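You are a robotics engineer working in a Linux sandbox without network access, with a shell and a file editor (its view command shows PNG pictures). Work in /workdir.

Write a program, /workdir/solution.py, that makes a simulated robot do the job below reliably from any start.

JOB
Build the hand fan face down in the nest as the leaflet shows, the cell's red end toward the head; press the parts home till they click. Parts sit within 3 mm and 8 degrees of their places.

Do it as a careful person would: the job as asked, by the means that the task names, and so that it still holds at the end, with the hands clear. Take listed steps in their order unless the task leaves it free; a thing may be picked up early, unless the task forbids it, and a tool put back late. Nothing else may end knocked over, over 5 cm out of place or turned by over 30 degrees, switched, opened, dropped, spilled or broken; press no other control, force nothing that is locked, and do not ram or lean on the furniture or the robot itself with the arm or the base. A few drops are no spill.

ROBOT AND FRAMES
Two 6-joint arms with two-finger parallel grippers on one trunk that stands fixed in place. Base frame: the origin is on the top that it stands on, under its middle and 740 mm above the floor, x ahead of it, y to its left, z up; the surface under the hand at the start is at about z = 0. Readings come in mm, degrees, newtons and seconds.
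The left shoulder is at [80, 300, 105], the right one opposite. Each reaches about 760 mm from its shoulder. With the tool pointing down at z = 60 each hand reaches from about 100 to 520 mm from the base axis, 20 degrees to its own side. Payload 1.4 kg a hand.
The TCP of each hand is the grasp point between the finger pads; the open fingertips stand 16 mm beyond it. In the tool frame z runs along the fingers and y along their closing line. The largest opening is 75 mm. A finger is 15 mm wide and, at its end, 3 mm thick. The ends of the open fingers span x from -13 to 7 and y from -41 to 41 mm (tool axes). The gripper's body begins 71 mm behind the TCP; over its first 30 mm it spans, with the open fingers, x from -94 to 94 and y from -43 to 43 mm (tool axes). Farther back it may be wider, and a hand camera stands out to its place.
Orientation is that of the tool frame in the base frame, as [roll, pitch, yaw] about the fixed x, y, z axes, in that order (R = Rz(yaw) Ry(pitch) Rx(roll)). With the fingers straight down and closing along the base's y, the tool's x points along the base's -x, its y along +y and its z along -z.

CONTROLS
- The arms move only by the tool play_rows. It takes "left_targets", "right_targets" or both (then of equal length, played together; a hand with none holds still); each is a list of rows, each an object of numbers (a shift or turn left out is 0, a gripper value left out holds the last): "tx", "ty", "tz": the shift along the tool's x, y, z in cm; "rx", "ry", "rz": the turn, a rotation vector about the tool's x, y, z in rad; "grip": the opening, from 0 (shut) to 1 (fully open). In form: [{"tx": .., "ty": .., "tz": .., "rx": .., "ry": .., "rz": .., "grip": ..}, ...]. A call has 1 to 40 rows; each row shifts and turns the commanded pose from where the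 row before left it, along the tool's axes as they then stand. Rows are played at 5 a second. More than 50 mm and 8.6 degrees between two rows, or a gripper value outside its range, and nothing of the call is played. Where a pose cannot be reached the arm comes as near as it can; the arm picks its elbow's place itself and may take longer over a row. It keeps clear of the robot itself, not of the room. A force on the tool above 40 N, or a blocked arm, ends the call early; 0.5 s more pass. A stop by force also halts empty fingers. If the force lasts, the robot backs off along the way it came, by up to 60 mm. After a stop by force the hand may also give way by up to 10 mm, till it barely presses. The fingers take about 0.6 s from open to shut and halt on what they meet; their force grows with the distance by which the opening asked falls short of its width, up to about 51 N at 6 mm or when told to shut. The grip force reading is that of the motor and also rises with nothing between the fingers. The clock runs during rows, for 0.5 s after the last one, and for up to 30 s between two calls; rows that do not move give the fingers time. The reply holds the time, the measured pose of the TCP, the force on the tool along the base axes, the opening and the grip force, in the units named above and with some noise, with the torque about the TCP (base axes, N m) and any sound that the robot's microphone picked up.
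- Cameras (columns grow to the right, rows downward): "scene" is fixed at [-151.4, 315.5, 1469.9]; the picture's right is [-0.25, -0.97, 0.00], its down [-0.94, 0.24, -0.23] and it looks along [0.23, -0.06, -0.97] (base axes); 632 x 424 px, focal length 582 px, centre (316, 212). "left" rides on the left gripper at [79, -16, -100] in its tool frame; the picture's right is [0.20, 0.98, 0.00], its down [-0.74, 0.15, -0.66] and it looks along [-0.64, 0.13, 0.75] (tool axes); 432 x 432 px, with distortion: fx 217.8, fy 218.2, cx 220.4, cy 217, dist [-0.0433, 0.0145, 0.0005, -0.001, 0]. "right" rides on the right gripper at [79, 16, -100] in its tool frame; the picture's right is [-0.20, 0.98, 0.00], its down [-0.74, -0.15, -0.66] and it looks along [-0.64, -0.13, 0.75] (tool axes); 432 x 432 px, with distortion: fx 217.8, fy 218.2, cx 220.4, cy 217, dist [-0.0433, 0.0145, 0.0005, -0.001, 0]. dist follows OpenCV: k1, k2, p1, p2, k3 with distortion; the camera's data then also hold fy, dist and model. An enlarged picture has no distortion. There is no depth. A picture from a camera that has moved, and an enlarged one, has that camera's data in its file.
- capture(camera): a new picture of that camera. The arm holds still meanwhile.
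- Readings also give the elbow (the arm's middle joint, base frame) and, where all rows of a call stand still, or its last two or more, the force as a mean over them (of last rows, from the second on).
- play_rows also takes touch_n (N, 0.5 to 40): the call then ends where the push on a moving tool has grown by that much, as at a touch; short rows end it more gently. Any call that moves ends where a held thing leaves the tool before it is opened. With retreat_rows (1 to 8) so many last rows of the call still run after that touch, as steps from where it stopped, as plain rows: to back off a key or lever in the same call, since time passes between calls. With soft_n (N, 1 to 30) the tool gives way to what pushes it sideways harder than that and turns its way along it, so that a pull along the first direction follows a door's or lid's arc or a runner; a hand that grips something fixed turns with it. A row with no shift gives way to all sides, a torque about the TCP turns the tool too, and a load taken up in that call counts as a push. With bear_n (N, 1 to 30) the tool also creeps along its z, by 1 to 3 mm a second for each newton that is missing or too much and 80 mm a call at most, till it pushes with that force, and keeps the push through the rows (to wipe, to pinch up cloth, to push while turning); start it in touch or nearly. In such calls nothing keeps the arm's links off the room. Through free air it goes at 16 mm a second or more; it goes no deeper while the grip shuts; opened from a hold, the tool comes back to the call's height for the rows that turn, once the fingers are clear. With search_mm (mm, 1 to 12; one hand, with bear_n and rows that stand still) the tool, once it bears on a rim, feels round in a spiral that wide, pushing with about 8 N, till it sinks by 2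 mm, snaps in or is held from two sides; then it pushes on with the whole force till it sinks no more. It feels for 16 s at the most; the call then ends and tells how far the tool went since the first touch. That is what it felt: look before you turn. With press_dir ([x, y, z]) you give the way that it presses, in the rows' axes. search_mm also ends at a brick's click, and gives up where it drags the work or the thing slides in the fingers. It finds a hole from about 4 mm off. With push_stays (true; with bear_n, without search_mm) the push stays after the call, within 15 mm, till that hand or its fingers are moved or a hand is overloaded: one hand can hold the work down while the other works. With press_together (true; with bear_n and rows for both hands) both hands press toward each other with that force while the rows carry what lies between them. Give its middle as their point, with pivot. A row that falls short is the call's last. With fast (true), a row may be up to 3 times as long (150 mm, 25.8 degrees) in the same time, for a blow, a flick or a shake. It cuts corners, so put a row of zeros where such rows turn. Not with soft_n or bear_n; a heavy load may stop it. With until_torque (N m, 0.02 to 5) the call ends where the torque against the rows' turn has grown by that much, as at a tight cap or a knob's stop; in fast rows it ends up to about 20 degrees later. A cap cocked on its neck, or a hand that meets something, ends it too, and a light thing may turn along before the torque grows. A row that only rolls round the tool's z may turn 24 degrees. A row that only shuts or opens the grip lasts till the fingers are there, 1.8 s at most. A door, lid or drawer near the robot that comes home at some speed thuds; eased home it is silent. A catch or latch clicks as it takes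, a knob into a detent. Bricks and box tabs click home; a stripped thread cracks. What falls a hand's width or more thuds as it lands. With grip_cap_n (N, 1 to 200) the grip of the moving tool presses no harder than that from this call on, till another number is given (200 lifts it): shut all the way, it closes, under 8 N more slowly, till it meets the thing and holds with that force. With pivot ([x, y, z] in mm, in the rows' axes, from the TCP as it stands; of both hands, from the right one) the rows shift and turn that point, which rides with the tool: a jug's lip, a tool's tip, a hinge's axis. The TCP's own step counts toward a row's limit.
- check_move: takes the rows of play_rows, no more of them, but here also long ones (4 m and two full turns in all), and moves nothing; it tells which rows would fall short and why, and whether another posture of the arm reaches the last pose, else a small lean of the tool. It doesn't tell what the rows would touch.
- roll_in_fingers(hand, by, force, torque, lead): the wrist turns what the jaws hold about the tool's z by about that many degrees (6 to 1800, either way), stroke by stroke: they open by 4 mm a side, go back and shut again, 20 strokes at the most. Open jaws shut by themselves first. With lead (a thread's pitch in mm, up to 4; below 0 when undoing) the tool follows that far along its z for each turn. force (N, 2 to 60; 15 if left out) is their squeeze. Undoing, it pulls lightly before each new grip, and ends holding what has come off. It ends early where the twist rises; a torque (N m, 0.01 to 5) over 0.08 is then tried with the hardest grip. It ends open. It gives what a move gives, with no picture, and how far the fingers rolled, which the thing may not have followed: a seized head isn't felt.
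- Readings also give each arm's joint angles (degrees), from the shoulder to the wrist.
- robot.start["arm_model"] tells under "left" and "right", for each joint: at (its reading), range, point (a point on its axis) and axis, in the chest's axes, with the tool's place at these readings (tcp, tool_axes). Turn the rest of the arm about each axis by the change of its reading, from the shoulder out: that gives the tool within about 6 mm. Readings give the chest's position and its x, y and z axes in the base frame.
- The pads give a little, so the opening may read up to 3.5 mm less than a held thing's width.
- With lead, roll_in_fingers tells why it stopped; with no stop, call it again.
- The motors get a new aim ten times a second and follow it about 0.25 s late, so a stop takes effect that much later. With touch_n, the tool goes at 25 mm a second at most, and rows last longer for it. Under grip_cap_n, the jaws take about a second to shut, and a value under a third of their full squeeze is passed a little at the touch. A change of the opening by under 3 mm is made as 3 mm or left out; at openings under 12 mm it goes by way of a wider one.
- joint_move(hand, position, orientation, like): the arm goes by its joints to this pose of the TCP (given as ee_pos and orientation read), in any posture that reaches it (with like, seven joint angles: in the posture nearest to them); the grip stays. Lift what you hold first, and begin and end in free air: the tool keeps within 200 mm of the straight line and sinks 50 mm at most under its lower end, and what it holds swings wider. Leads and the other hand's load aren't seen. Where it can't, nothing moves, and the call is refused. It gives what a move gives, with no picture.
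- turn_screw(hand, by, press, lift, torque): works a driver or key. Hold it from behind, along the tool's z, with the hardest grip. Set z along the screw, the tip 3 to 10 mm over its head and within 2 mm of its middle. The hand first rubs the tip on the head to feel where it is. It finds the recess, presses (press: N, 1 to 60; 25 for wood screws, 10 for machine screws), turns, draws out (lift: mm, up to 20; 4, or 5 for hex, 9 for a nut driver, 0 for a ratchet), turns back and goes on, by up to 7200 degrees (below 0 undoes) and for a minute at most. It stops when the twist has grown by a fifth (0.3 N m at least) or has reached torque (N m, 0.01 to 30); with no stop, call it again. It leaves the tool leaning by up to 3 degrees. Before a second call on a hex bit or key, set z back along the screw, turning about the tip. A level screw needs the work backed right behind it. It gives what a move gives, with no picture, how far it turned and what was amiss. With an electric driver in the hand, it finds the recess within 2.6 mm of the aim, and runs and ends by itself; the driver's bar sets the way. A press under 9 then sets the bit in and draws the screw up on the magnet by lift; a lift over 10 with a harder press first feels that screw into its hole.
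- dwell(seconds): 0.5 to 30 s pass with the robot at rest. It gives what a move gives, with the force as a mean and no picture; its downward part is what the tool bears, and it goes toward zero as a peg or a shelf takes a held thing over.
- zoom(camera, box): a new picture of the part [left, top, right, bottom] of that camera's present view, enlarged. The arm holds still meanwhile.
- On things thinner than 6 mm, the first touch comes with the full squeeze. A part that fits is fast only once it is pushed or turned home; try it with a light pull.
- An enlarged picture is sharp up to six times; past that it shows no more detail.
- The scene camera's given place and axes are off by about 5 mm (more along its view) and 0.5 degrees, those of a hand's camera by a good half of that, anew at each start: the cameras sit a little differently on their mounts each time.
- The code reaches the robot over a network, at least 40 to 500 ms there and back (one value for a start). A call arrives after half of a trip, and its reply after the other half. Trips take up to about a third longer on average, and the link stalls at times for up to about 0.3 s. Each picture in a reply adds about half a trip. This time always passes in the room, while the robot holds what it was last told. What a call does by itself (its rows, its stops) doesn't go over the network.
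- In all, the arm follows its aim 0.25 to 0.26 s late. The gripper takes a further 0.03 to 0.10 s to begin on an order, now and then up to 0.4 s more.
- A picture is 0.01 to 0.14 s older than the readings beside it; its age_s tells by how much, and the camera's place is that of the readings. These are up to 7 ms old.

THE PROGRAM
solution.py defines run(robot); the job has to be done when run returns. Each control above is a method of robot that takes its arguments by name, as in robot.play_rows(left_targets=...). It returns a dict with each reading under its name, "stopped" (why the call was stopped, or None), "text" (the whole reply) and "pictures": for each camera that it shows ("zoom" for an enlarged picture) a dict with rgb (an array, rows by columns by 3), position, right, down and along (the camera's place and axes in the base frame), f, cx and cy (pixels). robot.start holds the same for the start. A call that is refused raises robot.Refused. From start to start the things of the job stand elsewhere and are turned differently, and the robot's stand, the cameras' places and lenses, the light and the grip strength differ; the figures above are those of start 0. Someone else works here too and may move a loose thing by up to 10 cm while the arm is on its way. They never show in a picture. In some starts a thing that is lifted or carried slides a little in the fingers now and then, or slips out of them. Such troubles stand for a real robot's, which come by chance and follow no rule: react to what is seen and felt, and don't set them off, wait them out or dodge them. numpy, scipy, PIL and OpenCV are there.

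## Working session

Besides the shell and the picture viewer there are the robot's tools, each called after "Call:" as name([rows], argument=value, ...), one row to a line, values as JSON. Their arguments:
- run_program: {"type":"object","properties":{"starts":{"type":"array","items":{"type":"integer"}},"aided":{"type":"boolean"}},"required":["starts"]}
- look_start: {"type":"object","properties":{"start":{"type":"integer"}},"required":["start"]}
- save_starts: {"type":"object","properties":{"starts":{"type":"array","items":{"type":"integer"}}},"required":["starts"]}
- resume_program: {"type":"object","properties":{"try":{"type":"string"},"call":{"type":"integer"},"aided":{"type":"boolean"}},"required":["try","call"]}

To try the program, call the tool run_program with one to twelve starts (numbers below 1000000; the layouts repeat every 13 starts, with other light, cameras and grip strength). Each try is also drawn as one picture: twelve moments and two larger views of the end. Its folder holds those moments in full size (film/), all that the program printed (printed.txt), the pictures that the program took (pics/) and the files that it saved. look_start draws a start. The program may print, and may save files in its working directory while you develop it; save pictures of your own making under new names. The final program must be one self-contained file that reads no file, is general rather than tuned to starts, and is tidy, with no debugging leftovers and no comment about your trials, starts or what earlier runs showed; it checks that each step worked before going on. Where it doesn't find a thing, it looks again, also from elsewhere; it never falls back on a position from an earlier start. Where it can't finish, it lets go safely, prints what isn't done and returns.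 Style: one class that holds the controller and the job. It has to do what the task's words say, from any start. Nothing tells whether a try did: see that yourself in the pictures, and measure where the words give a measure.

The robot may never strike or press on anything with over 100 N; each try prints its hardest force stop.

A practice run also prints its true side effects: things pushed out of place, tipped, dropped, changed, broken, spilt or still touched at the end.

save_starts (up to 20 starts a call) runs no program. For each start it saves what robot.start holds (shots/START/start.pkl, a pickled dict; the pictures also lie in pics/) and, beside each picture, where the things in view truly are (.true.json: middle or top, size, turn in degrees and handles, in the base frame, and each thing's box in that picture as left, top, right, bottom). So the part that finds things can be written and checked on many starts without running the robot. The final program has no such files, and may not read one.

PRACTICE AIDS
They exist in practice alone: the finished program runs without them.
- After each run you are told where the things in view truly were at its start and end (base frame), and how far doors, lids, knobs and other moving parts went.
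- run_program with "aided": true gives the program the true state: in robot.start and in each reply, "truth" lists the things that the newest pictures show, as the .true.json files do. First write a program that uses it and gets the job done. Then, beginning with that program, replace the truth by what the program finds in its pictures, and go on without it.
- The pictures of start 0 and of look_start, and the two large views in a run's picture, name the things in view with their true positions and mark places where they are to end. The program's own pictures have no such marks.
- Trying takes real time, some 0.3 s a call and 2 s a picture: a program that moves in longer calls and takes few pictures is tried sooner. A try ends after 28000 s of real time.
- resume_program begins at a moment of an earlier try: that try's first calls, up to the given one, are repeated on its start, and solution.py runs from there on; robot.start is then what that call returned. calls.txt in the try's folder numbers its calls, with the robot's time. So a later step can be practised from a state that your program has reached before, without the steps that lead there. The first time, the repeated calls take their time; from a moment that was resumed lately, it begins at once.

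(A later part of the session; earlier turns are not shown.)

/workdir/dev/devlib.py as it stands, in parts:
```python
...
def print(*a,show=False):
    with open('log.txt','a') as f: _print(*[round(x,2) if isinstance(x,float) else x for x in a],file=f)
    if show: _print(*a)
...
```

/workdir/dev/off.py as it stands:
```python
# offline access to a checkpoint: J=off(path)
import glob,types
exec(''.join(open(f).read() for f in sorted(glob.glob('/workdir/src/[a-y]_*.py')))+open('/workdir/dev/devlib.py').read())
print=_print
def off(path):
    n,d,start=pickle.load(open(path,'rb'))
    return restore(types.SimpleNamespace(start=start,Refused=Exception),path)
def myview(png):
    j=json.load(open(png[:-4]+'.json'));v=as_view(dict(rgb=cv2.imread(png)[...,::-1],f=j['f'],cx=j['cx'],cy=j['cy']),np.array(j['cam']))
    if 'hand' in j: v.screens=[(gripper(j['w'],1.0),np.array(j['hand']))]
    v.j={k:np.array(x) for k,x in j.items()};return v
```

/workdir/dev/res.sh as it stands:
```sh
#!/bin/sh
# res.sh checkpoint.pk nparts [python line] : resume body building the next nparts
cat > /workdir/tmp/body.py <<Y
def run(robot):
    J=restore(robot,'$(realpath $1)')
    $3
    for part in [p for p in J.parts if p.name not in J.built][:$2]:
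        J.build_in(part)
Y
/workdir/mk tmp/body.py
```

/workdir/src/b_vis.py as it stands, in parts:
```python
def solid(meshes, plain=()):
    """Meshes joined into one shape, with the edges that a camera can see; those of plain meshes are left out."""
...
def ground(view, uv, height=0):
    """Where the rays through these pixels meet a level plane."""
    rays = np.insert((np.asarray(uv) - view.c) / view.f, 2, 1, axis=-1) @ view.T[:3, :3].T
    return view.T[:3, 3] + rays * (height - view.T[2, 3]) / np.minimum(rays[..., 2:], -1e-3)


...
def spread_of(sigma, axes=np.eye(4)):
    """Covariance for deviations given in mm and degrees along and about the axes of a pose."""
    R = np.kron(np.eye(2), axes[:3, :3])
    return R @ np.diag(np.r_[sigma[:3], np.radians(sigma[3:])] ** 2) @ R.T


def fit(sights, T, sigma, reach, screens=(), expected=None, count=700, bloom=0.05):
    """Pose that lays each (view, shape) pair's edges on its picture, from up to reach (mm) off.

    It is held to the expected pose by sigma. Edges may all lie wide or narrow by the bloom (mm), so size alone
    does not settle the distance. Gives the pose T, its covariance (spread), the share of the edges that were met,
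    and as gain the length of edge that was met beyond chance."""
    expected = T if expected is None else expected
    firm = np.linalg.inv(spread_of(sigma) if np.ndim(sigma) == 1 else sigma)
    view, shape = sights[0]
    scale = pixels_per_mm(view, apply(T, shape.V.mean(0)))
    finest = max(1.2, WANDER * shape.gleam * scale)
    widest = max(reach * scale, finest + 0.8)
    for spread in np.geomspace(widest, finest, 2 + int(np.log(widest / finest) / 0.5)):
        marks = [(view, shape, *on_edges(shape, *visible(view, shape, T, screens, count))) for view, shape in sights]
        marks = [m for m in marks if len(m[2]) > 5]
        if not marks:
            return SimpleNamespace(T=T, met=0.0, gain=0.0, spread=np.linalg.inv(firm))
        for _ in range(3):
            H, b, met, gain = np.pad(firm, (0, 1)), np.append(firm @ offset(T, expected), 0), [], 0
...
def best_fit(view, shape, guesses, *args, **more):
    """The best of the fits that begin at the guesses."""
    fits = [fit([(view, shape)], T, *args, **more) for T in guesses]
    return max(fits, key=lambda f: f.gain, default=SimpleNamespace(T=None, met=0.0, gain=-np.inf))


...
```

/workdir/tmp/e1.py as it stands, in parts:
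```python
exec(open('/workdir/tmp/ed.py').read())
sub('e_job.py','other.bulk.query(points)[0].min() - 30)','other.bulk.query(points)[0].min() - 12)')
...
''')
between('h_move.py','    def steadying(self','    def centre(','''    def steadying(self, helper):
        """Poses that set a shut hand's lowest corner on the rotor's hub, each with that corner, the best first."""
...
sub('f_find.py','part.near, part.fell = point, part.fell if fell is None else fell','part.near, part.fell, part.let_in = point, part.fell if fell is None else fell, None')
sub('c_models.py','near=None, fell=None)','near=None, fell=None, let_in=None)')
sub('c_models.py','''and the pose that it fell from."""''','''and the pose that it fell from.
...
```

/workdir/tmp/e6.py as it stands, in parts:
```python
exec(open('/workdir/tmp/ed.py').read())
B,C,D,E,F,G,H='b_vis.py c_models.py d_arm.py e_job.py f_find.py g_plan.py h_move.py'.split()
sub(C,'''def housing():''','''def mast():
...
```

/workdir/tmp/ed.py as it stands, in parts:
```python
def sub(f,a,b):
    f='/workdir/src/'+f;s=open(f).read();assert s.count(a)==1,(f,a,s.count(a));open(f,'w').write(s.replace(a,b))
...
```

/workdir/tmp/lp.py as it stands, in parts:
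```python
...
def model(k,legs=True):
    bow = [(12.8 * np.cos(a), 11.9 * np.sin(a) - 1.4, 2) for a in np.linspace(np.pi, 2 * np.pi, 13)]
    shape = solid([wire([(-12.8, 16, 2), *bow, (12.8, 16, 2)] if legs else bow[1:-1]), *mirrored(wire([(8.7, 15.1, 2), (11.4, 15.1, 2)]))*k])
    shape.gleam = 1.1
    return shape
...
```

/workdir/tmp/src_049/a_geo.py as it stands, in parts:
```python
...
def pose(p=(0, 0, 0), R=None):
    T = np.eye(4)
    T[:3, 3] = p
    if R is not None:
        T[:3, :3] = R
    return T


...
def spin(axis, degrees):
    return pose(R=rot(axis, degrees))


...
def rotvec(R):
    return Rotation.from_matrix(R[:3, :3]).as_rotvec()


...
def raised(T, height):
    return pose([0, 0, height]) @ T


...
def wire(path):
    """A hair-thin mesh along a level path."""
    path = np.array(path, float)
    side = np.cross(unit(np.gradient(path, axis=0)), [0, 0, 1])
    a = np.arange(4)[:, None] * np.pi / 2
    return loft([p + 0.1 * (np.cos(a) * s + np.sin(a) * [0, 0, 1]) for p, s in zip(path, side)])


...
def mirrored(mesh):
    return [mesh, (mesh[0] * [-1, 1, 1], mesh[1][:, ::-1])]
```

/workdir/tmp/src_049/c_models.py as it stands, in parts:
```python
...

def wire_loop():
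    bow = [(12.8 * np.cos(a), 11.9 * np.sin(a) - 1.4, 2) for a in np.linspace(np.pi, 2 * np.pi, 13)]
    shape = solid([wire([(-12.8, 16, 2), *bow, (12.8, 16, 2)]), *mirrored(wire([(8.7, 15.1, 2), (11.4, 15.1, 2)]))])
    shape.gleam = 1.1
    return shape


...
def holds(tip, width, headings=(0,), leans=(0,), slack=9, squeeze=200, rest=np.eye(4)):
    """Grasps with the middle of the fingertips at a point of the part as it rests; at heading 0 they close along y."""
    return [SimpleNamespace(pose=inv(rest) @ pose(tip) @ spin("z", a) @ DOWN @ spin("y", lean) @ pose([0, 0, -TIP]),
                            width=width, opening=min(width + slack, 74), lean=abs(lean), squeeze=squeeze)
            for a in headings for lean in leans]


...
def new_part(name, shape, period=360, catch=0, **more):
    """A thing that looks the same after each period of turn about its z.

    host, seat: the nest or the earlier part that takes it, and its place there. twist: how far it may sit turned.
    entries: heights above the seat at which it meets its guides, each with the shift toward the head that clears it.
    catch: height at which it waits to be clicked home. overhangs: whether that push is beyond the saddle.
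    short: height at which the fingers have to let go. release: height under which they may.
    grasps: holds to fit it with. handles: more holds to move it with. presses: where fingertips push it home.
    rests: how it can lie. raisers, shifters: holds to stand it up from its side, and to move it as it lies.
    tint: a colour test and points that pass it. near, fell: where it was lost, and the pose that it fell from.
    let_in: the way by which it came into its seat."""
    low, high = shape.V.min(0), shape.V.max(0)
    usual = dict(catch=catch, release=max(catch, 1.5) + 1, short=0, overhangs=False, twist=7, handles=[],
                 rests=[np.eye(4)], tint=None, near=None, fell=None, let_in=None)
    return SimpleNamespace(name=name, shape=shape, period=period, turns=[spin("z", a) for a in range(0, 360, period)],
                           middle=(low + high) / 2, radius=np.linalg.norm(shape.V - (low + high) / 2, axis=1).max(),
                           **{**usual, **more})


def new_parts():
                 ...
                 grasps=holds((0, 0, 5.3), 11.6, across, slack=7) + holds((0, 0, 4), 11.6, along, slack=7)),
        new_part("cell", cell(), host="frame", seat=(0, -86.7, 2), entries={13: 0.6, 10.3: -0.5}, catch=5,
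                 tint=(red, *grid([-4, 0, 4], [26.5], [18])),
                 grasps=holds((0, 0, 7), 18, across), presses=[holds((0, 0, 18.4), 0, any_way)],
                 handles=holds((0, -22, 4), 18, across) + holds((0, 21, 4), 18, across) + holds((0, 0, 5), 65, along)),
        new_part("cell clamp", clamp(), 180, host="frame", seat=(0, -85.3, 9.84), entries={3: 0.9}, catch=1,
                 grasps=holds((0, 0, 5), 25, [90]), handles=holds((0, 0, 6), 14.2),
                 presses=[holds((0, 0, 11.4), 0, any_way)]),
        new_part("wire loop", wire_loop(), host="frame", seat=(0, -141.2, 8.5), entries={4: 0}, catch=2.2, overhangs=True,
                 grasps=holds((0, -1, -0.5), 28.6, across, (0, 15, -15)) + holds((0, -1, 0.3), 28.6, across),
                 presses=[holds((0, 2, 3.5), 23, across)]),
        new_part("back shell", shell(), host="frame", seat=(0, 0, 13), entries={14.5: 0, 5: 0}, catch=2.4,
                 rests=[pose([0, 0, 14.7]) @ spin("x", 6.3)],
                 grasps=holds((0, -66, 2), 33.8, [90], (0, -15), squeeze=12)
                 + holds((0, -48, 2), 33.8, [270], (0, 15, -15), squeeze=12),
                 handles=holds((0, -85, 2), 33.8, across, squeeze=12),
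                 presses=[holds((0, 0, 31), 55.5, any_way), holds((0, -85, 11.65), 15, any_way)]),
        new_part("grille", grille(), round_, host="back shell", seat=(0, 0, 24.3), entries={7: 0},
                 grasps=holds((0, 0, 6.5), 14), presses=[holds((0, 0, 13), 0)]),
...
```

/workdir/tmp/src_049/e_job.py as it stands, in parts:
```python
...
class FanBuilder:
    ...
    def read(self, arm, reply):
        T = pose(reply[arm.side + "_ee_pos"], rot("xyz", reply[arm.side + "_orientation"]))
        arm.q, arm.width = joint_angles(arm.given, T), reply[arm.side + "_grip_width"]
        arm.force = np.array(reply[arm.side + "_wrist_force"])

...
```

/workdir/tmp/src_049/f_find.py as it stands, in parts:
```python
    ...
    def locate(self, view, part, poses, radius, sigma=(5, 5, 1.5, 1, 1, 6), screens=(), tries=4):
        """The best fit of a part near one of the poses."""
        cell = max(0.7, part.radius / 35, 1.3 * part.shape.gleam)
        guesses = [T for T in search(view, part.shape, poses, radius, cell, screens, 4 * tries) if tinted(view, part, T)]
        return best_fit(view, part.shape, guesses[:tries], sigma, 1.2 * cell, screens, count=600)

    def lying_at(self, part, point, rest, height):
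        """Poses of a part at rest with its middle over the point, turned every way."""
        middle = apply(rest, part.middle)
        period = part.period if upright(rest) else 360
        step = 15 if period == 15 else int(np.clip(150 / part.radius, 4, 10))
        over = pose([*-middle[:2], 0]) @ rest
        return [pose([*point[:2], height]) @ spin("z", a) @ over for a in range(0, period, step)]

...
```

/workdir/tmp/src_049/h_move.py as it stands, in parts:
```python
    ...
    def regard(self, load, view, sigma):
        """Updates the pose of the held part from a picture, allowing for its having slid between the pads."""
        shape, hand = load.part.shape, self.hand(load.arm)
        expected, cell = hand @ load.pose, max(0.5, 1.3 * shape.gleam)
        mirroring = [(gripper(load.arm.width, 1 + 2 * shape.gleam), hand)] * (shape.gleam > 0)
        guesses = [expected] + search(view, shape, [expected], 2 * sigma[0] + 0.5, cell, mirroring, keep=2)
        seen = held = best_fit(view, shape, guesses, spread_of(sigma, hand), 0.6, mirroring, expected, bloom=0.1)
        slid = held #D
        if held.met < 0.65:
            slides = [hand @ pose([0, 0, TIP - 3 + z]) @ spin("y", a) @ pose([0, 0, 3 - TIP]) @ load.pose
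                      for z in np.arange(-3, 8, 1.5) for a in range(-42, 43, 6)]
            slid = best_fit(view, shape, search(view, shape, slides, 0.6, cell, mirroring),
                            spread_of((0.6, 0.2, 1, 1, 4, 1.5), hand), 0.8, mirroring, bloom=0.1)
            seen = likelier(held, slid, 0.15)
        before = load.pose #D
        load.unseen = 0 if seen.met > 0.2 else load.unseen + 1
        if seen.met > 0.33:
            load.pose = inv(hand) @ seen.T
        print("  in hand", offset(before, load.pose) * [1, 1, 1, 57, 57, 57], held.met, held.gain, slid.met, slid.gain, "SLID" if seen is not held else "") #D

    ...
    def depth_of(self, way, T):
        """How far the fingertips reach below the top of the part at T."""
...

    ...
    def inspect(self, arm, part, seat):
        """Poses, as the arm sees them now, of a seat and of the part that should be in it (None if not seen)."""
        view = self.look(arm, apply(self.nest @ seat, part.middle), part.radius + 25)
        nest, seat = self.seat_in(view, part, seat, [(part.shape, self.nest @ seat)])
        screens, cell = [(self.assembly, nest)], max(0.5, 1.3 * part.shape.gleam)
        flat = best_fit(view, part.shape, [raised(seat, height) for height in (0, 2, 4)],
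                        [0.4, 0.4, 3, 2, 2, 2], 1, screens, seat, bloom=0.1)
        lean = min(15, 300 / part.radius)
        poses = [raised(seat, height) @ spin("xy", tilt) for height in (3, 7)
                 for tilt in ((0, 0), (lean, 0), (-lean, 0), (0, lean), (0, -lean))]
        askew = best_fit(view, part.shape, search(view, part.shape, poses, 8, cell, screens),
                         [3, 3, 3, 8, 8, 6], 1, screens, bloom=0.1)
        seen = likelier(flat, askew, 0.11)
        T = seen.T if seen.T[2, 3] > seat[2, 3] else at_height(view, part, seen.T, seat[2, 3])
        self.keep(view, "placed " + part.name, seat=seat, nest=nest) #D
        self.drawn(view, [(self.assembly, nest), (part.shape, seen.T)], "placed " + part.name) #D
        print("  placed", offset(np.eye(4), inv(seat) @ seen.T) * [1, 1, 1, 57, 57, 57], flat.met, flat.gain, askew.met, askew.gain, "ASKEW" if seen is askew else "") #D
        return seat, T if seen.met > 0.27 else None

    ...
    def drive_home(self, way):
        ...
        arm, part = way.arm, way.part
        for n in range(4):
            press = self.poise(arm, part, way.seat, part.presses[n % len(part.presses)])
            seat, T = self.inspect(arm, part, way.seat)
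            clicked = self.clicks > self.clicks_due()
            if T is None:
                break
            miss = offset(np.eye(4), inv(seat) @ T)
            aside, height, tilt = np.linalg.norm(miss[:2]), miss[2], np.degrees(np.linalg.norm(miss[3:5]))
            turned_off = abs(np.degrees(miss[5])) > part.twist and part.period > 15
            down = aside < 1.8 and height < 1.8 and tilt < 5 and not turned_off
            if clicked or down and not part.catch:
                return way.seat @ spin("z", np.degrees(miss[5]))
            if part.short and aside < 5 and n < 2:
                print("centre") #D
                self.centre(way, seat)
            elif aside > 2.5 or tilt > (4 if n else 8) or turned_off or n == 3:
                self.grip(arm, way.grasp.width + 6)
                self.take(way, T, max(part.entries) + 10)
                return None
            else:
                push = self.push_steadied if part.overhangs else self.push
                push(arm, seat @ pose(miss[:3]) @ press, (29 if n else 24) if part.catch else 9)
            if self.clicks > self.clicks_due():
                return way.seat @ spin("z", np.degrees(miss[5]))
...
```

```bash
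cd /workdir && cat src/f_find.py; ls runs/049_start37/my | sed -E 's/^[0-9]+_//' | grep png | sort | uniq -c | sort -rn | head -8
```

```text
    # ------------------------------------------------------------ finding the parts

    def blobs(self, view):
        """Patches on the mat that nothing known accounts for, the largest first."""
        uv = np.stack(np.meshgrid(*map(np.arange, view.size)), -1)
        floor, bare = ground(view, uv), green(view)
        scale = view.f / max(np.linalg.norm(floor[len(uv) // 2, len(uv) // 2] - view.T[:3, 3]), 1)
        brush = round_kernel(int(np.clip(2.5 * scale, 2, 8)))
        hidden = screened(view)
        hidden[[0, -1]] = hidden[:, [0, -1]] = 1
        known = self.no_mat[cells(floor)] | (np.linalg.norm(floor - view.T[:3, 3], axis=-1) > 700)
        for shape, T in [(self.mast, np.eye(4)), *self.standing()]:
            known |= silhouette(view, shape, T)
        dark = view.smooth.max(2) < 110
        for arm in self.arms:
            known |= dark & (np.abs(floor[..., :2] - arm.base) < (42, 106)).all(-1)
        hidden, known = cv2.dilate(hidden, round_kernel(3)), cv2.dilate(known, brush)
        odd = cv2.morphologyEx(np.uint8(~bare) & ~(hidden | known), cv2.MORPH_OPEN, np.ones((2, 2)))
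        count, labels, stats, _ = cv2.connectedComponentsWithStats(cv2.morphologyEx(odd, cv2.MORPH_CLOSE, brush))
        found = []
        for k in 1 + np.flatnonzero(stats[1:, 4] > 20):
            mask = np.uint8(labels == k)
            centre, size = cv2.minEnclosingCircle(cv2.findNonZero(mask))
            point = ground(view, centre, 8)
            scale = pixels_per_mm(view, point)
            border = cv2.dilate(mask, round_kernel(2)) > mask
            sized = 6 < size / scale < 130 and stats[k, 4] / scale ** 2 > 60
            if sized and known[border].mean() < 0.45 and bare[border].mean() > 0.3:
                found.append(SimpleNamespace(mask=mask > 0, centre=centre, point=point, radius=size / scale,
                                             cut=hidden[border].mean() > 0.03))
        return sorted(found, key=lambda blob: -blob.radius)

    def locate(self, view, part, poses, radius, sigma=(5, 5, 1.5, 1, 1, 6), screens=(), tries=4):
        """The best fit of a part near one of the poses."""
        cell = max(0.7, part.radius / 35, 1.3 * part.shape.gleam)
        guesses = [T for T in search(view, part.shape, poses, radius, cell, screens, 4 * tries) if tinted(view, part, T)]
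        return best_fit(view, part.shape, guesses[:tries], sigma, 1.2 * cell, screens, count=600)

    def lying_at(self, part, point, rest, height):
        """Poses of a part at rest with its middle over the point, turned every way."""
        middle = apply(rest, part.middle)
        period = part.period if upright(rest) else 360
        step = 15 if period == 15 else int(np.clip(150 / part.radius, 4, 10))
        over = pose([*-middle[:2], 0]) @ rest
        return [pose([*point[:2], height]) @ spin("z", a) @ over for a in range(0, period, step)]

    def identify(self, view, blob):
        """Notes which thing the blob is and where that lies; tells whether it is a thing of the job."""
        bare, options = green(view), []
        for part in self.things.values():
            if part.name in self.built or not 0.6 < part.radius / blob.radius < 2:
                continue
            for rest in part.rests:
                point = ground(view, blob.centre, apply(rest, part.middle)[2])
                poses = self.lying_at(part, point, rest, 0)
                seen = self.locate(view, part, poses, 5 + 0.3 * part.radius, screens=self.fixed())
                if seen.met < 0.42 or abs(seen.T[2, 3] - rest[2, 3]) > 9:
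                    continue
                covered = silhouette(view, part.shape, seen.T)
                hull = cv2.fillConvexPoly(covered * 0, cv2.convexHull(cv2.findNonZero(covered)), 1)
                explained = cv2.dilate(hull, round_kernel(5))[blob.mask].mean()
                filled = 1 - bare[covered > 0].mean()
                print("   ", part.name, "%.2f %.2f %.2f z%.1f" % (seen.met, explained, filled, seen.T[2, 3] - rest[2, 3])) #D
                if explained > 0.7 and filled > 0.3:
                    options.append((seen.met + explained + filled / 2, part, at_height(view, part, seen.T, rest[2, 3])))
        if not options:
            return False
        score, part, T = max(options, key=lambda o: o[0])
        if part.name not in self.places or score > part.score - 0.15:
            self.places[part.name], part.score = T, score
            print("found", part.name, T[:3, 3], round(heading(T)), round(score, 2)) #D
        return True

    def fixed(self):
        return [(self.assembly, self.nest)]

    def scan(self, arm, tried):
        """Takes a wide look and a close one at everything new in it. What stays unclear is noted as a doubt."""
        view = self.look(arm)
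        self.note_mat(view, 650)
        self.remap()
        self.keep(view, "wide") #D
        for blob in self.blobs(view):
            if blob.cut or sum(np.linalg.norm(blob.point - point) < 12 for point in tried) > 2:
                self.doubts.append((blob.point, blob.radius))
                continue
            near = self.look(arm, blob.point, 1.25 * blob.radius + 15)
            self.keep(near, "blob") #D
            print("  blob", blob.point, round(blob.radius, 1)) #D
            tried.append(blob.point)
            close = [other for other in self.blobs(near) if np.linalg.norm(other.point - blob.point) < blob.radius]
            if close and not self.identify(near, close[0]):
                self.doubts.append((blob.point, blob.radius))
        if "pallet" in self.places:
            self.scan_pallet(arm, view)
        self.remap()
        for part in self.missing():
            if part.fell is not None and unscreened(view, part.near + grid([-30, 30], [-30, 30], [-15])).all():
                self.scan_heap(arm, part)

    def scan_pallet(self, arm, view):
        for point in apply(self.places["pallet"], grid(PEDESTALS, [0], [14])):
            missing = [part for part in self.missing() if part.name in ("cooler tile", "driver board", "wire loop")]
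            if not missing or any(np.linalg.norm(T[:3, 3] - point) < 10 for T in self.places.values()):
                continue
            self.doubts.append((point, 20))
            if unscreened(view, point + grid([-20, 20], [-20, 20], [0])).all():
                near = self.look(arm, point, 30)
                self.keep(near, "pedestal") #D
                fits = [(self.locate(near, part, self.lying_at(part, point, np.eye(4), 14), 8), part)
                        for part in missing]
                seen, part = max(fits, key=lambda f: f[0].met)
                print("  pedestal", [(f[1].name, round(float(f[0].met), 2)) for f in fits]) #D
                if seen.met > 0.46:
                    self.places[part.name], part.score = at_height(near, part, seen.T, 14), 2

    def scan_heap(self, arm, part):
        """Seeks a fallen part below where it fell: it may lie askew and on top of other things."""
        under = self.maps[0][cells(part.near + grid(range(-30, 31, 6), range(-30, 31, 6), [0]))]
        levels = np.unique(np.round(np.percentile(under[under < 80], (10, 50, 90)) / 8)) * 8
        view = self.look(arm, [*part.near[:2], levels.mean() + part.middle[2]], part.radius + 45)
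        self.keep(view, "heap " + part.name, near=part.near) #D
        nest_pose, _ = self.seat_in(view, part, np.eye(4), ())
        view = ignoring(view, [(self.assembly, nest_pose), *self.standing(without=("nest",))])
        lean, fell = min(20, 500 / part.radius), heading(part.fell)
        tilts = [spin("z", a) @ spin("x", lean) @ spin("z", -a) for a in range(0, 360, 60)]
        poses = [pose(apply(T, part.middle)) @ tilt @ pose(-apply(T, part.middle)) @ T
                 for rest in part.rests for level in levels for T in self.lying_at(part, part.near, rest, level)
                 if part.radius < 30 or abs(wrap(heading(T) - fell, part.period)) < 25 for tilt in [np.eye(4), *tilts]]
        seen = self.locate(view, part, poses, 40, (5, 5, 5, 8, 8, 6), tries=12)
        print("  heap", len(poses), seen.met, seen.T is not None and seen.T[:3].round(2).tolist()) #D
        if seen.met > 0.42:
            T = landed(view, part, seen.T, self.maps[0])
            print("  landed", T[:3, 3]) #D
            if abs(T[2, 3] - seen.T[2, 3]) < 7:
                self.places[part.name], part.score = T, 1.5
                self.remap()

    def missing(self):
        return [part for part in self.parts if part.name not in self.places and part.name not in self.built]

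    def explained(self, point):
        """Whether a part is known to lie at the point."""
        boxes = [(self.things[name], apply(inv(T), point)) for name, T in self.places.items()
                 if name != "pallet" or point[2] < 13]
        return any((np.abs(X - part.middle) < np.ptp(part.shape.V, axis=0) / 2 + 12).all() for part, X in boxes)

    def look_down_on(self, point, radius, before):
        """Brings a hand to where its camera sees the point steeply, and not from where it was seen before."""
        options = []
        for arm in self.arms:
            ring = point + min(radius + 10, 70) * np.array([(1, 0, 0), (0, 1, 0), (-1, 0, 0), (0, -1, 0)])
            for q in self.views_of(arm, ring, -0.15, 500):
                ray = (tool_pose(arm.build, q) @ arm.mount)[:3, 3] - point
                novelty = min([np.linalg.norm(ray + point - eye) for eye in before], default=150)
                merit = unit(ray)[2] - np.linalg.norm(ray) / 1500 + min(novelty, 150) / 500 - 0.1 * arm.parked
                options.append((merit, arm, tool_pose(arm.build, q)))
        for _, arm, T in sorted(options, key=lambda o: -o[0])[:3]:
            if self.reach(arm, T):
                self.grip(arm, 0)
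                return arm
        return None

    def clear_up(self, wanted, tried):
        """Takes a better look at each doubtful place, twice at most, till the wanted parts are found."""
        visits = []
        while self.doubts and len(visits) < 16 and any(part.name not in self.places for part in wanted):
            point, radius = self.doubts.pop(0)
            before = [eye for place, eye in visits if np.linalg.norm(place - point) < 45]
            if len(before) < 2 and not self.explained(point):
                print("doubt", point, radius) #D
                arm = self.look_down_on(point, radius, before)
                if arm:
                    visits.append((point, (self.hand(arm) @ arm.mount)[:3, 3]))
                    self.scan(arm, tried)
        self.doubts = []

    def survey(self):
        """Sweeps the hands' cameras over the bench till all parts are found."""
        tried = []
        for arm in self.arms:
            bearings = np.arange(-60, 101, 26) * arm.outward
            posts = [self.post(arm, b, 170, 150) for b in bearings]
            for T in posts + [self.post(arm, b, 250, 220, 24) for b in bearings[::-1]]:
                if self.missing() and self.airy(arm, joint_angles(arm.build, T), 12) and self.reach(arm, T):
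                    self.grip(arm, 0)
                    self.scan(arm, tried)
            self.doubts.sort(key=lambda doubt: np.linalg.norm(doubt[0] - self.nest[:3, 3]))
            self.clear_up(self.missing(), tried)

    def forget(self, part, point, fell=None):
        """Notes that a part has to be sought again, beginning at the point; it may have fallen from a pose."""
        part.near, part.fell, part.let_in = point, part.fell if fell is None else fell, None
        gone = [part.name]
        if point[2] > 10 and "pallet" in self.places and part.name in self.places:
            gone += [name for name, T in self.places.items() if name == "pallet" or abs(T[2, 3] - 14) < 0.1]
        self.places = {name: T for name, T in self.places.items() if name not in gone}

    def seek(self, part):
        """Looks for a part round where it last was, then all over the bench."""
        if part.near is not None:
            around = np.array([(0, 0), (80, 0), (0, 80), (-80, 0), (0, -80)])
            self.doubts = [(np.append(part.near[:2] + step, 8), 50) for step in around]
            self.clear_up([part], [])
        if part.name not in self.places and part.searches < 2:
            part.searches += 1
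            self.survey()
        if part.name not in self.places:
            raise RuntimeError("the %s is not to be seen" % part.name)
     36 wide.png
     31 pedestal.png
     16 calib.png
     12 heap_wire_loop.png
     11 blob.png
      9 placed_wire_loop.png
      3 sight_motor.png
      3 placed_cooler_tile.png
```

```bash
cd /workdir && cat > tmp/lu.py <<'E'
exec(open('/workdir/tmp/lp.py').read().split("if __name__")[0])
for s in eval(sys.argv[1]):
    J=off(sorted(glob.glob('runs/049_start%d/cp_*surveyed.pk'%s))[0]);part=J.things['wire loop'];out=[]
    for f in [f for f in sorted(glob.glob('runs/049_start%d/my/*pedestal.png'%s)) if int(f.split('/')[-1][:4])<=J.robot.n][:3]:
        v=myview(f);c=ground(v,v.size/2,14)
        name,T=min([(n,T) for n,T in J.places.items() if n!='pallet'],key=lambda x:np.linalg.norm(x[1][:3,3]-c));t=name[:6]
        t+=' %.2f |'%J.locate(v,J.things[name],J.lying_at(J.things[name],c,np.eye(4),14),8).met if name!='wire loop' else ' |'
        for k,WANDER in ((1,0),(1,.45),(3,.45)):
            part.shape=model(k);t+=' %.2f'%J.locate(v,part,J.lying_at(part,c,np.eye(4),14),8).met
        out.append(t)
    print(s,'   '.join(sorted(out)))
E
WANDER=0; sed -i 's/^for s in eval/WANDER=0\nfor s in eval/' tmp/lu.py; (python3 tmp/lu.py "range(37,43)" > tmp/o1 & python3 tmp/lu.py "range(43,49)" > tmp/o2; wait); cat tmp/o1 tmp/o2
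```

```text
37 cooler 0.85 | 0.11 0.16 0.20   driver 0.63 | 0.14 0.18 0.16   wire l | 0.67 0.76 0.74
38 cooler 0.85 | 0.19 0.21 0.22   driver 0.59 | 0.09 0.12 0.11   wire l | 0.63 0.72 0.72
39 cooler 0.85 | 0.12 0.16 0.21   driver 0.64 | 0.06 0.10 0.11   wire l | 0.68 0.74 0.73
40 cooler 0.87 | 0.24 0.22 0.29   driver 0.00 | 0.06 0.07 0.06   wire l | 0.72 0.76 0.74
41 cooler 0.84 | 0.10 0.13 0.22   driver 0.60 | 0.14 0.18 0.15   wire l | 0.69 0.77 0.76
42 cooler 0.87 | 0.15 0.20 0.24   driver 0.68 | 0.07 0.08 0.15   wire l | 0.70 0.75 0.74
43 cooler 0.84 | 0.20 0.23 0.24   driver 0.57 | 0.08 0.14 0.18   wire l | 0.70 0.77 0.76
44 cooler 0.85 | 0.13 0.17 0.16   driver 0.58 | 0.12 0.16 0.13   wire l | 0.65 0.72 0.71
45 cooler 0.85 | 0.18 0.22 0.22   driver 0.57 | 0.13 0.17 0.15   wire l | 0.66 0.73 0.72
46 cooler 0.86 | 0.18 0.20 0.23   driver 0.60 | 0.10 0.16 0.14   wire l | 0.68 0.74 0.74
47 cooler 0.85 | 0.10 0.14 0.22   driver 0.53 | 0.09 0.15 0.15   wire l | 0.66 0.75 0.75
48 cooler 0.85 | 0.19 0.21 0.22   driver 0.59 | 0.07 0.09 0.12   wire l | 0.55 0.70 0.70
```

```bash
cd /workdir && python3 - <<'E'
exec(open('tmp/ed.py').read())
sub('b_vis.py','WANDER * shape.gleam','0.45 * shape.gleam')
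sub('c_models.py','''def wire_loop():
    bow = [(12.8 * np.cos(a), 11.9 * np.sin(a) - 1.4, 2) for a in np.linspace(np.pi, 2 * np.pi, 13)]
    shape = solid([wire([(-12.8, 16, 2), *bow, (12.8, 16, 2)]), *mirrored(wire([(8.7, 15.1, 2), (11.4, 15.1, 2)]))])
''','''def wire_loop():
    """The line of light along the shiny wire. The pins count threefold, as it is they that have to fit."""
    bow = [(12.8 * np.cos(a), 11.9 * np.sin(a) - 1.4, 2) for a in np.linspace(np.pi, 2 * np.pi, 13)]
    pins = mirrored(wire([(8.7, 15.1, 2), (11.4, 15.1, 2)]))
    shape = solid([wire([(-12.8, 16, 2), *bow, (12.8, 16, 2)]), *pins * 3])
''')
sub('c_models.py','''    catch: height at which it waits to be clicked home. overhangs: whether that push is beyond the saddle.
''','''    catch: height at which it waits to be clicked home. overhangs: whether that push is beyond the saddle.
    waits, play: its pose over the seat when let go, and how much that varies. slop: how far aside a push still helps.
''')
sub('c_models.py','''                 rests=[np.eye(4)], tint=None, near=None, fell=None, let_in=None)''','''                 waits=np.eye(4), play=(0.4, 0.4, 3, 2, 2, 2), slop=2.5, rests=[np.eye(4)], tint=None, near=None,
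                 fell=None, let_in=None)''')
sub('c_models.py','''seat=(0, -141.2, 8.5), entries={4: 0}, catch=2.2, overhangs=True,
''','''seat=(0, -141.2, 8.5), entries={4: -1}, catch=2.2,
                 overhangs=True, waits=pose([0, 0, 1.2]) @ spin("x", 4.5), play=(1, 1.5, 0.3, 1.5, 0.5, 2), slop=1.3,
''')
sub('c_models.py','presses=[holds((0, 2, 3.5), 23, across)]','presses=[holds((0, 10.5, 4.3), 22.5, across)]')
sub('h_move.py','''                      for z in np.arange(-3, 8, 1.5) for a in range(-42, 43, 6)]''','''                      for z in np.arange(-3, min(8, self.depth_of(load, np.eye(4))), 1.5) for a in range(-42, 43, 6)]''')
sub('h_move.py','''        flat = best_fit(view, part.shape, [raised(seat, height) for height in (0, 2, 4)],
                        [0.4, 0.4, 3, 2, 2, 2], 1, screens, seat, bloom=0.1)
''','''        usual = seat @ part.waits
        flat = best_fit(view, part.shape, [raised(usual, height) for height in (0, 2, 4)], spread_of(part.play, seat),
                        1, screens, usual, bloom=0.1)
''')
sub('h_move.py','''            aside, height, tilt = np.linalg.norm(miss[:2]), miss[2], np.degrees(np.linalg.norm(miss[3:5]))
''','''            aside, height = np.linalg.norm(miss[:2]), miss[2]
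            tilt = np.degrees(np.linalg.norm(miss[3:5] - rotvec(part.waits)[:2]))
''')
sub('h_move.py','elif aside > 2.5 or','elif aside > part.slop or')
E
cat > tmp/lq2.py <<'E'
exec(open('/workdir/tmp/lp.py').read().split("if __name__")[0])
P=print
for s in range(37,49):
    J=off(sorted(glob.glob('runs/049_start%d/cp_*over_wire_loop.pk'%s))[0]);part=J.things['wire loop'];out=[]
    for f in sorted(glob.glob('runs/049_start%d/my/*placed_wire_loop.png'%s))[:3]:
        v=myview(f);J.look=lambda *a:v;J.seat_in=lambda *a:(v.j['nest'],v.j['seat']);J.keep=J.drawn=lambda *a,**k:0;log=[];print=lambda *a:log.append(a)
        seat,T=J.inspect(None,part,np.eye(4));a=log[-1];out.append('%s %.2f/%.2f%s'%(a[1].round(1)[[0,1,2,3,5]],a[2],a[4],a[-1]))
    P(s,*out)
E
python3 tmp/lq2.py; cat src/g_plan.py
```

```text
37 [ 0.   2.6  1.3  6.9 -0.9] 0.55/0.45 [ 0.   2.9  1.3  6.7 -1.6] 0.57/0.49 [-0.   2.7  1.3  6.6 -1.8] 0.59/0.57
38 [ 0.   0.1  1.2  4.8 -0.7] 0.51/0.55 [-0.   0.2  1.2  4.8 -0.8] 0.51/0.55 [ 0.1  0.2  1.2  4.8 -0.7] 0.54/0.56
39 [-0.8  1.   1.2  4.9 -1.2] 0.44/0.44 [-0.5  1.   1.2  4.8 -1.5] 0.44/0.40 [-0.6  1.   1.2  4.8 -1.5] 0.44/0.41
40 [-0.2 -0.2  1.2  3.6 -1.4] 0.43/0.48 [ 0.1  0.1  1.2  4.2 -0.7] 0.46/0.48 [ 0.2  0.9  1.2  4.6 -0. ] 0.48/0.46
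41 [0.4 2.6 1.3 4.8 0.2] 0.08/0.28 [ 0.4  0.2  1.2  4.1 -0. ] 0.38/0.45 [0.4 0.2 1.2 4.1 0.1] 0.41/0.48
42 [0.5 0.9 1.2 5.7 0.6] 0.49/0.48 [0.4 1.  1.2 5.5 0.7] 0.45/0.48 [0.4 0.4 1.2 5.4 0.6] 0.47/0.47
43 [0.1 0.9 1.2 4.2 0.8] 0.50/0.49
44 [-0.5  0.8  1.2  4.2 -1.8] 0.42/0.41 [-0.6  0.8  1.2  4.5 -0.7] 0.46/0.42
45 [-0.4  1.1  1.2  4.9 -0.6] 0.43/0.48 [-0.6  1.1  1.2  5.1 -1.5] 0.47/0.44 [-0.5  0.9  1.2  5.3 -1.5] 0.47/0.47
46 [-0.3  0.4  1.2  5.  -1.3] 0.48/0.42
47 [-0.1  0.9  1.2  4.5 -0.3] 0.47/0.44
48 [-1.7  1.3  1.2  6.1 -4.3] 0.42/0.47 [-1.7  1.3  1.2  6.1 -4.1] 0.42/0.46 [-1.5  1.2  1.2  6.1 -4.3] 0.45/0.46

    # ------------------------------------------------------------ choosing hand and grasp

    def comfort(self, arm, T, opening):
        """How much room the arm has at a pose: 0 where it cannot be taken, 1 where there is plenty."""
        q = joint_angles(arm.build, T)
        over = self.eased(arm, raised(T, 45))
        joints = min(room_in_joints(q), room_in_joints(over))
        if joints < 2.5:
            return 0
        near = min(room_from_self(arm, q, T, opening), room_from_self(arm, over, raised(T, 45), opening))
        if near < 4:
            return 0
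        body = next((share for margin, share in ((21, 1), (12, 0.8), (6, 0.4))
                     if self.body_room(arm, q, T, opening, margin) > 6), 0)
        tips = body and next((share for margin, share in ((6, 1), (3, 0.9), (1, 0.5))
                              if self.finger_room(T, opening, margin) > 1), 0)
        failures = sum(np.abs(offset(T, F) * [1, 1, 1, 40, 40, 40]).max() < 10 for F in self.failed)
        return 0.5 ** failures * body * tips * min(1, near / 15) * min(1, 0.6 + joints / 25) * (1 - abs(q[5]) / 900)

    def best_turn(self, arm, part, T, grasp, opening):
        """The most comfortable of the poses that look the same as T, for this grasp."""
        turns = part.turns if upright(T) else [np.eye(4)]
        return max(((self.comfort(arm, T @ S @ grasp.pose, opening), T @ S) for S in turns), key=lambda o: o[0])

    def seat_of(self, part):
        return self.built[part.host] @ pose(part.seat)

    def puts(self, part):
        """Hands and grasps that can bring the part to its seat, with their comfort and the seat's turn."""
        self.remap(without=(part.name, "nest"))
        options = [(arm, grasp, *self.best_turn(arm, part, self.nest @ self.seat_of(part), grasp, grasp.width + 5))
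                   for arm in self.arms for grasp in part.grasps]
        self.remap(without=(part.name,))
        return [(arm, grasp, ease * (1 - grasp.lean / 60), seat) for arm, grasp, ease, seat in options if ease]

    def direct(self, part, T, puts):
        """The best way from the pose T straight into the seat."""
        options = [SimpleNamespace(ease=ease * pick, part=part, arm=arm, grasp=grasp, start=start,
                                   seat=inv(self.nest) @ seat)
                   for arm, grasp, ease, seat in puts if upright(T)
                   for pick, start in [self.best_turn(arm, part, T, grasp, grasp.opening)] if pick]
        return max(options, key=lambda o: o.ease, default=None)

    def free_spots(self, part, origin):
        """Bare places on the mat for a part, the handiest first."""
        bare = ndimage.binary_closing(self.mat, iterations=8) & (self.maps[0][::MAT_CELL, ::MAT_CELL] < 0)
        room = ndimage.distance_transform_edt(bare)[::5, ::5] * MAT_CELL - part.radius
        points = mat_points()[::5, ::5]
        merit = np.minimum(room, 40) * 6 - np.abs(np.linalg.norm(points[..., :2] - self.arms[0].base, axis=-1) - 260)
        merit -= 0.3 * sum(np.linalg.norm(points - T[:3, 3], axis=-1) for T in (origin, self.nest))
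        return points[room > 12][np.argsort(-merit[room > 12])]

    def relay(self, part, puts):
        """The best way to a spot on the mat from which the part gets on: upright, or in reach of a good grasp."""
        T, standing = self.places[part.name], part.rests[0]
        if upright(T) or len(part.rests) == 1:
            straight_down = [grasp for grasp in (*part.grasps, *part.handles) if not grasp.lean]
            leaned = [leaning(grasp, lean) for grasp in straight_down for lean in (0, 15, -15, 28, -28, 36)]
            ways = [(leaned, standing, standing)]
        else:
            ways = [(part.raisers, spin("x", 26), standing), (part.shifters, part.rests[1], part.rests[1])]
        for grasps, held, rest in ways + [([narrowed(g) for g in grasps], held, rest) for grasps, held, rest in ways]:
            picks = [SimpleNamespace(ease=ease * (1 - grasp.lean / 90), part=part, arm=arm, grasp=grasp, start=start,
                                     seat=None)
                     for arm in self.arms for grasp in grasps
                     for ease, start in [self.best_turn(arm, part, T, grasp, grasp.opening)] if ease]
            for way in sorted(picks, key=lambda o: -o.ease)[:6]:
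                if self.choose_spot(part, way, held, rest, puts):
                    return way
        return None

    def choose_spot(self, part, way, held, rest, puts):
        """Adds to a way the pose in which the part is let go and the one in which it comes to rest."""
        options = []
        tips = apply(held @ way.grasp.pose, both_fingers(way.grasp.opening))
        lift = max(-apply(held, part.shape.V)[:, 2].min(), 0.6 - tips[:, 2].min())
        for spot in self.free_spots(part, way.start):
            if len(options) > 25:
                break
            for a in range(0, 360, 30):
                place = pose(spot) @ spin("z", a) @ pose([*-apply(rest, part.middle)[:2], 0])
                low = raised(place @ held, lift)
                ease = self.comfort(way.arm, low @ way.grasp.pose, way.grasp.opening)
                if ease > 0.5 and upright(rest):
                    onward = self.direct(part, place @ rest, puts)
                    options += [(ease * onward.ease, low, place @ rest)] if onward else []
                elif ease > 0.5:
                    onward = max(self.comfort(self.arms[0], place @ rest @ grasp.pose, grasp.opening)
                                 for grasp in part.raisers)
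                    options += [(ease * onward, low, place @ rest)] if onward else []
        if options:
            _, way.low, way.rest = max(options, key=lambda o: o[0])
        return bool(options)

    def fallen_in(self, part, T, puts):
        """The way for a part that already lies about in its seat, if it does."""
        for arm, grasp, ease, seat in sorted(puts, key=lambda put: -put[2]):
            for S in part.turns:
                miss = offset(seat, T @ S)
                if np.linalg.norm(miss[:2]) < 4 and miss[2] < 8 and abs(np.degrees(miss[5])) < 9:
                    del self.places[part.name]
                    return SimpleNamespace(ease=1, part=part, arm=arm, grasp=grasp, start=None,
                                           seat=inv(self.nest) @ seat)
        return None

    def plan(self, part):
        puts, T = self.puts(part), self.places[part.name]
        way = self.fallen_in(part, T, puts) or self.direct(part, T, puts)
        if way is None or way.ease < 0.12:
            way = self.relay(part, puts) or way
        self.remap()
        if way is None:
            raise RuntimeError("no grasp reaches the " + part.name)
        return way
```

```bash
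cd /workdir
dev/res.sh runs/049_start37/cp_0624_over_wire_loop.pk 1
```

```text
built
```

Call:
resume_program(try="049_start37", call=624)

```text
start 37: the program ran to its end; ended at 967 s after 75 calls; force stops 0; side effects: none; picture: runs/054_start37/film.png
truly, at the start (base frame, mm): front housing middle [439.0, 216.0, 13.0], turned -7.0 degrees; round grille middle [135.0, 9.0, 6.0], turned -172.0 degrees; copper heat sink middle [246.0, 263.0, 5.0], turned -56.0 degrees; small motor middle [120.0, 234.0, 8.0], turned -175.0 degrees; small rotor middle [280.0, 344.0, 8.0], turned 137.0 degrees; bare frame middle [382.0, 417.0, 9.0], turned 7.0 degrees; driver board middle [187.0, 377.0, 19.0], turned -88.0 degrees; banded cell middle [332.0, 264.0, 9.0], turned 24.0 degrees; cell clamp middle [211.0, -151.0, 6.0], turned -110.0 degrees; wire loop middle [188.0, 327.0, 16.0], turned -88.0 degrees; open back shell middle [389.0, 43.0, 17.0], turned -13.0 degrees; trim ring middle [139.0, 114.0, 5.0], turned -117.0 degrees; carton of trim rings middle [599.0, -345.0, 55.0], turned -88.0 degrees; hand fan leaflet middle [604.0, 189.0, 133.0], turned -87.0 degrees; carton of rotors middle [593.0, -155.0, 85.0], turned -89.0 degrees; parts pallet middle [187.0, 377.0, 8.0], turned -88.0 degrees
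truly, at the end (base frame, mm): front housing middle [332.0, 175.0, 23.0], turned -90.0 degrees; round grille middle [135.0, 9.0, 6.0], turned -172.0 degrees; copper heat sink middle [332.0, 175.0, 24.0], turned -90.0 degrees; small motor middle [332.0, 175.0, 34.0], turned -17.0 degrees; small rotor middle [332.0, 175.0, 46.0], turned 134.0 degrees; bare frame middle [281.0, 175.0, 32.0], turned -90.0 degrees; driver board middle [291.0, 175.0, 37.0], turned -90.0 degrees; banded cell middle [246.0, 175.0, 34.0], turned -90.0 degrees; cell clamp middle [247.0, 175.0, 39.0], turned -89.0 degrees; wire loop middle [192.0, 175.0, 34.0], turned -90.0 degrees; open back shell middle [389.0, 43.0, 17.0], turned -13.0 degrees; trim ring middle [139.0, 114.0, 5.0], turned -117.0 degrees; parts pallet middle [187.0, 376.0, 8.0], turned -88.0 degrees; hand fan leaflet middle [604.0, 189.0, 133.0], turned -87.0 degrees
```

```bash
cd /workdir && grep -vE "settle|  nest|  work" runs/054_start37/log.txt | cut -c1-170
```

```text
== checkpoint 625 over wire loop t 7 cpu 1
  in hand [-0.01 -0.04  0.02 -0.04 -0.   -0.02] 0.48 24.57 0.45 22.71 
  in hand [ -2.25   0.37   0.9   -0.04 -12.9    0.  ] 0.47 23.82 0.65 43.61 SLID
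  start [ 0.99 -0.66  6.35] dipped [-0.51 -2.66  2.31]
  lowered [-0.51 -2.66  2.31] [0.4 1.5 1.5]
  visual gap [-2.46  0.12  1.2 ] encoder [-2.67  0.41  1.56] yaw 0.3 0.5
  placed [-0.07 -2.86  1.15  5.76 -0.03  0.11] 0.58 93.05 0.56 89.64 
  grip 27.3 28.6 off [-0.32 -0.24 -0.98] [-0.13 -0.13 -0.98]
  in hand [ 1.01 -0.01  0.03  0.01 -1.18 -0.14] 0.43 19.61 0.42 18.8 
== checkpoint 657 over wire loop t 61 cpu 5
  in hand [0. 0. 0. 0. 0. 0.] 0.33 9.12 0.32 8.89 
  in hand [ 0.06  0.01  0.03  0.03 -0.08 -0.06] 0.48 25.24 0.48 24.62 
  start [ 0.4  -0.26  5.81] dipped [ 0.25 -1.6   3.43]
  slid [ 0.29 -1.43  3.27]
  lowered [ 0.29 -1.43  3.27] [0.3 0.3 4.5]
  visual gap [-1.86  0.1   2.57] encoder [-1.89 -0.2   2.45] yaw 0.3 0.46
  placed [ 0.14 -0.07  1.19  4.83  0.02 -0.49] 0.5 70.94 0.43 53.58 
  steady [-1.08  0.81  0.18] [1.1 0.3 7.6] [ 45.32  55.26  51.41  45.66 -47.63  13.08]
  #693  heard: snap
  push 14 [ 0.2   0.65 -2.96] [-1.  -0.1 14.6]
== checkpoint 699 built wire loop t 181 cpu 16
```

```bash
cd /workdir && python3 - <<'E'
exec(open('tmp/ed.py').read())
sub('c_models.py','entries={4: -1}','entries={3.3: -0.9}')
E
grep -c "pop" runs/049_start*/log.txt | tr '\n' ' '; ./mk dev/full.py && python3 dev/fake.py runs/049_start39/cp_*surveyed.pk | tail -16 | cut -c1-150; rm -rf tmp/src_055; cp -r src tmp/src_055
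```

```text
runs/049_start37/log.txt:0 runs/049_start38/log.txt:0 runs/049_start39/log.txt:0 runs/049_start40/log.txt:0 runs/049_start41/log.txt:0 runs/049_start42/log.txt:0 runs/049_start43/log.txt:0 runs/049_start44/log.txt:0 runs/049_start45/log.txt:0 runs/049_start46/log.txt:0 runs/049_start47/log.txt:0 runs/049_start48/log.txt:0 built
049_start39 0 cpu 22 housing:Dl detour12:3/0s | tile:Dl | sink:Dl | motor:Rl Dl | rotor:Dl detour12:3/0s detour12:4/0s | frame:Dl | board:Dl | cell:Dl
```

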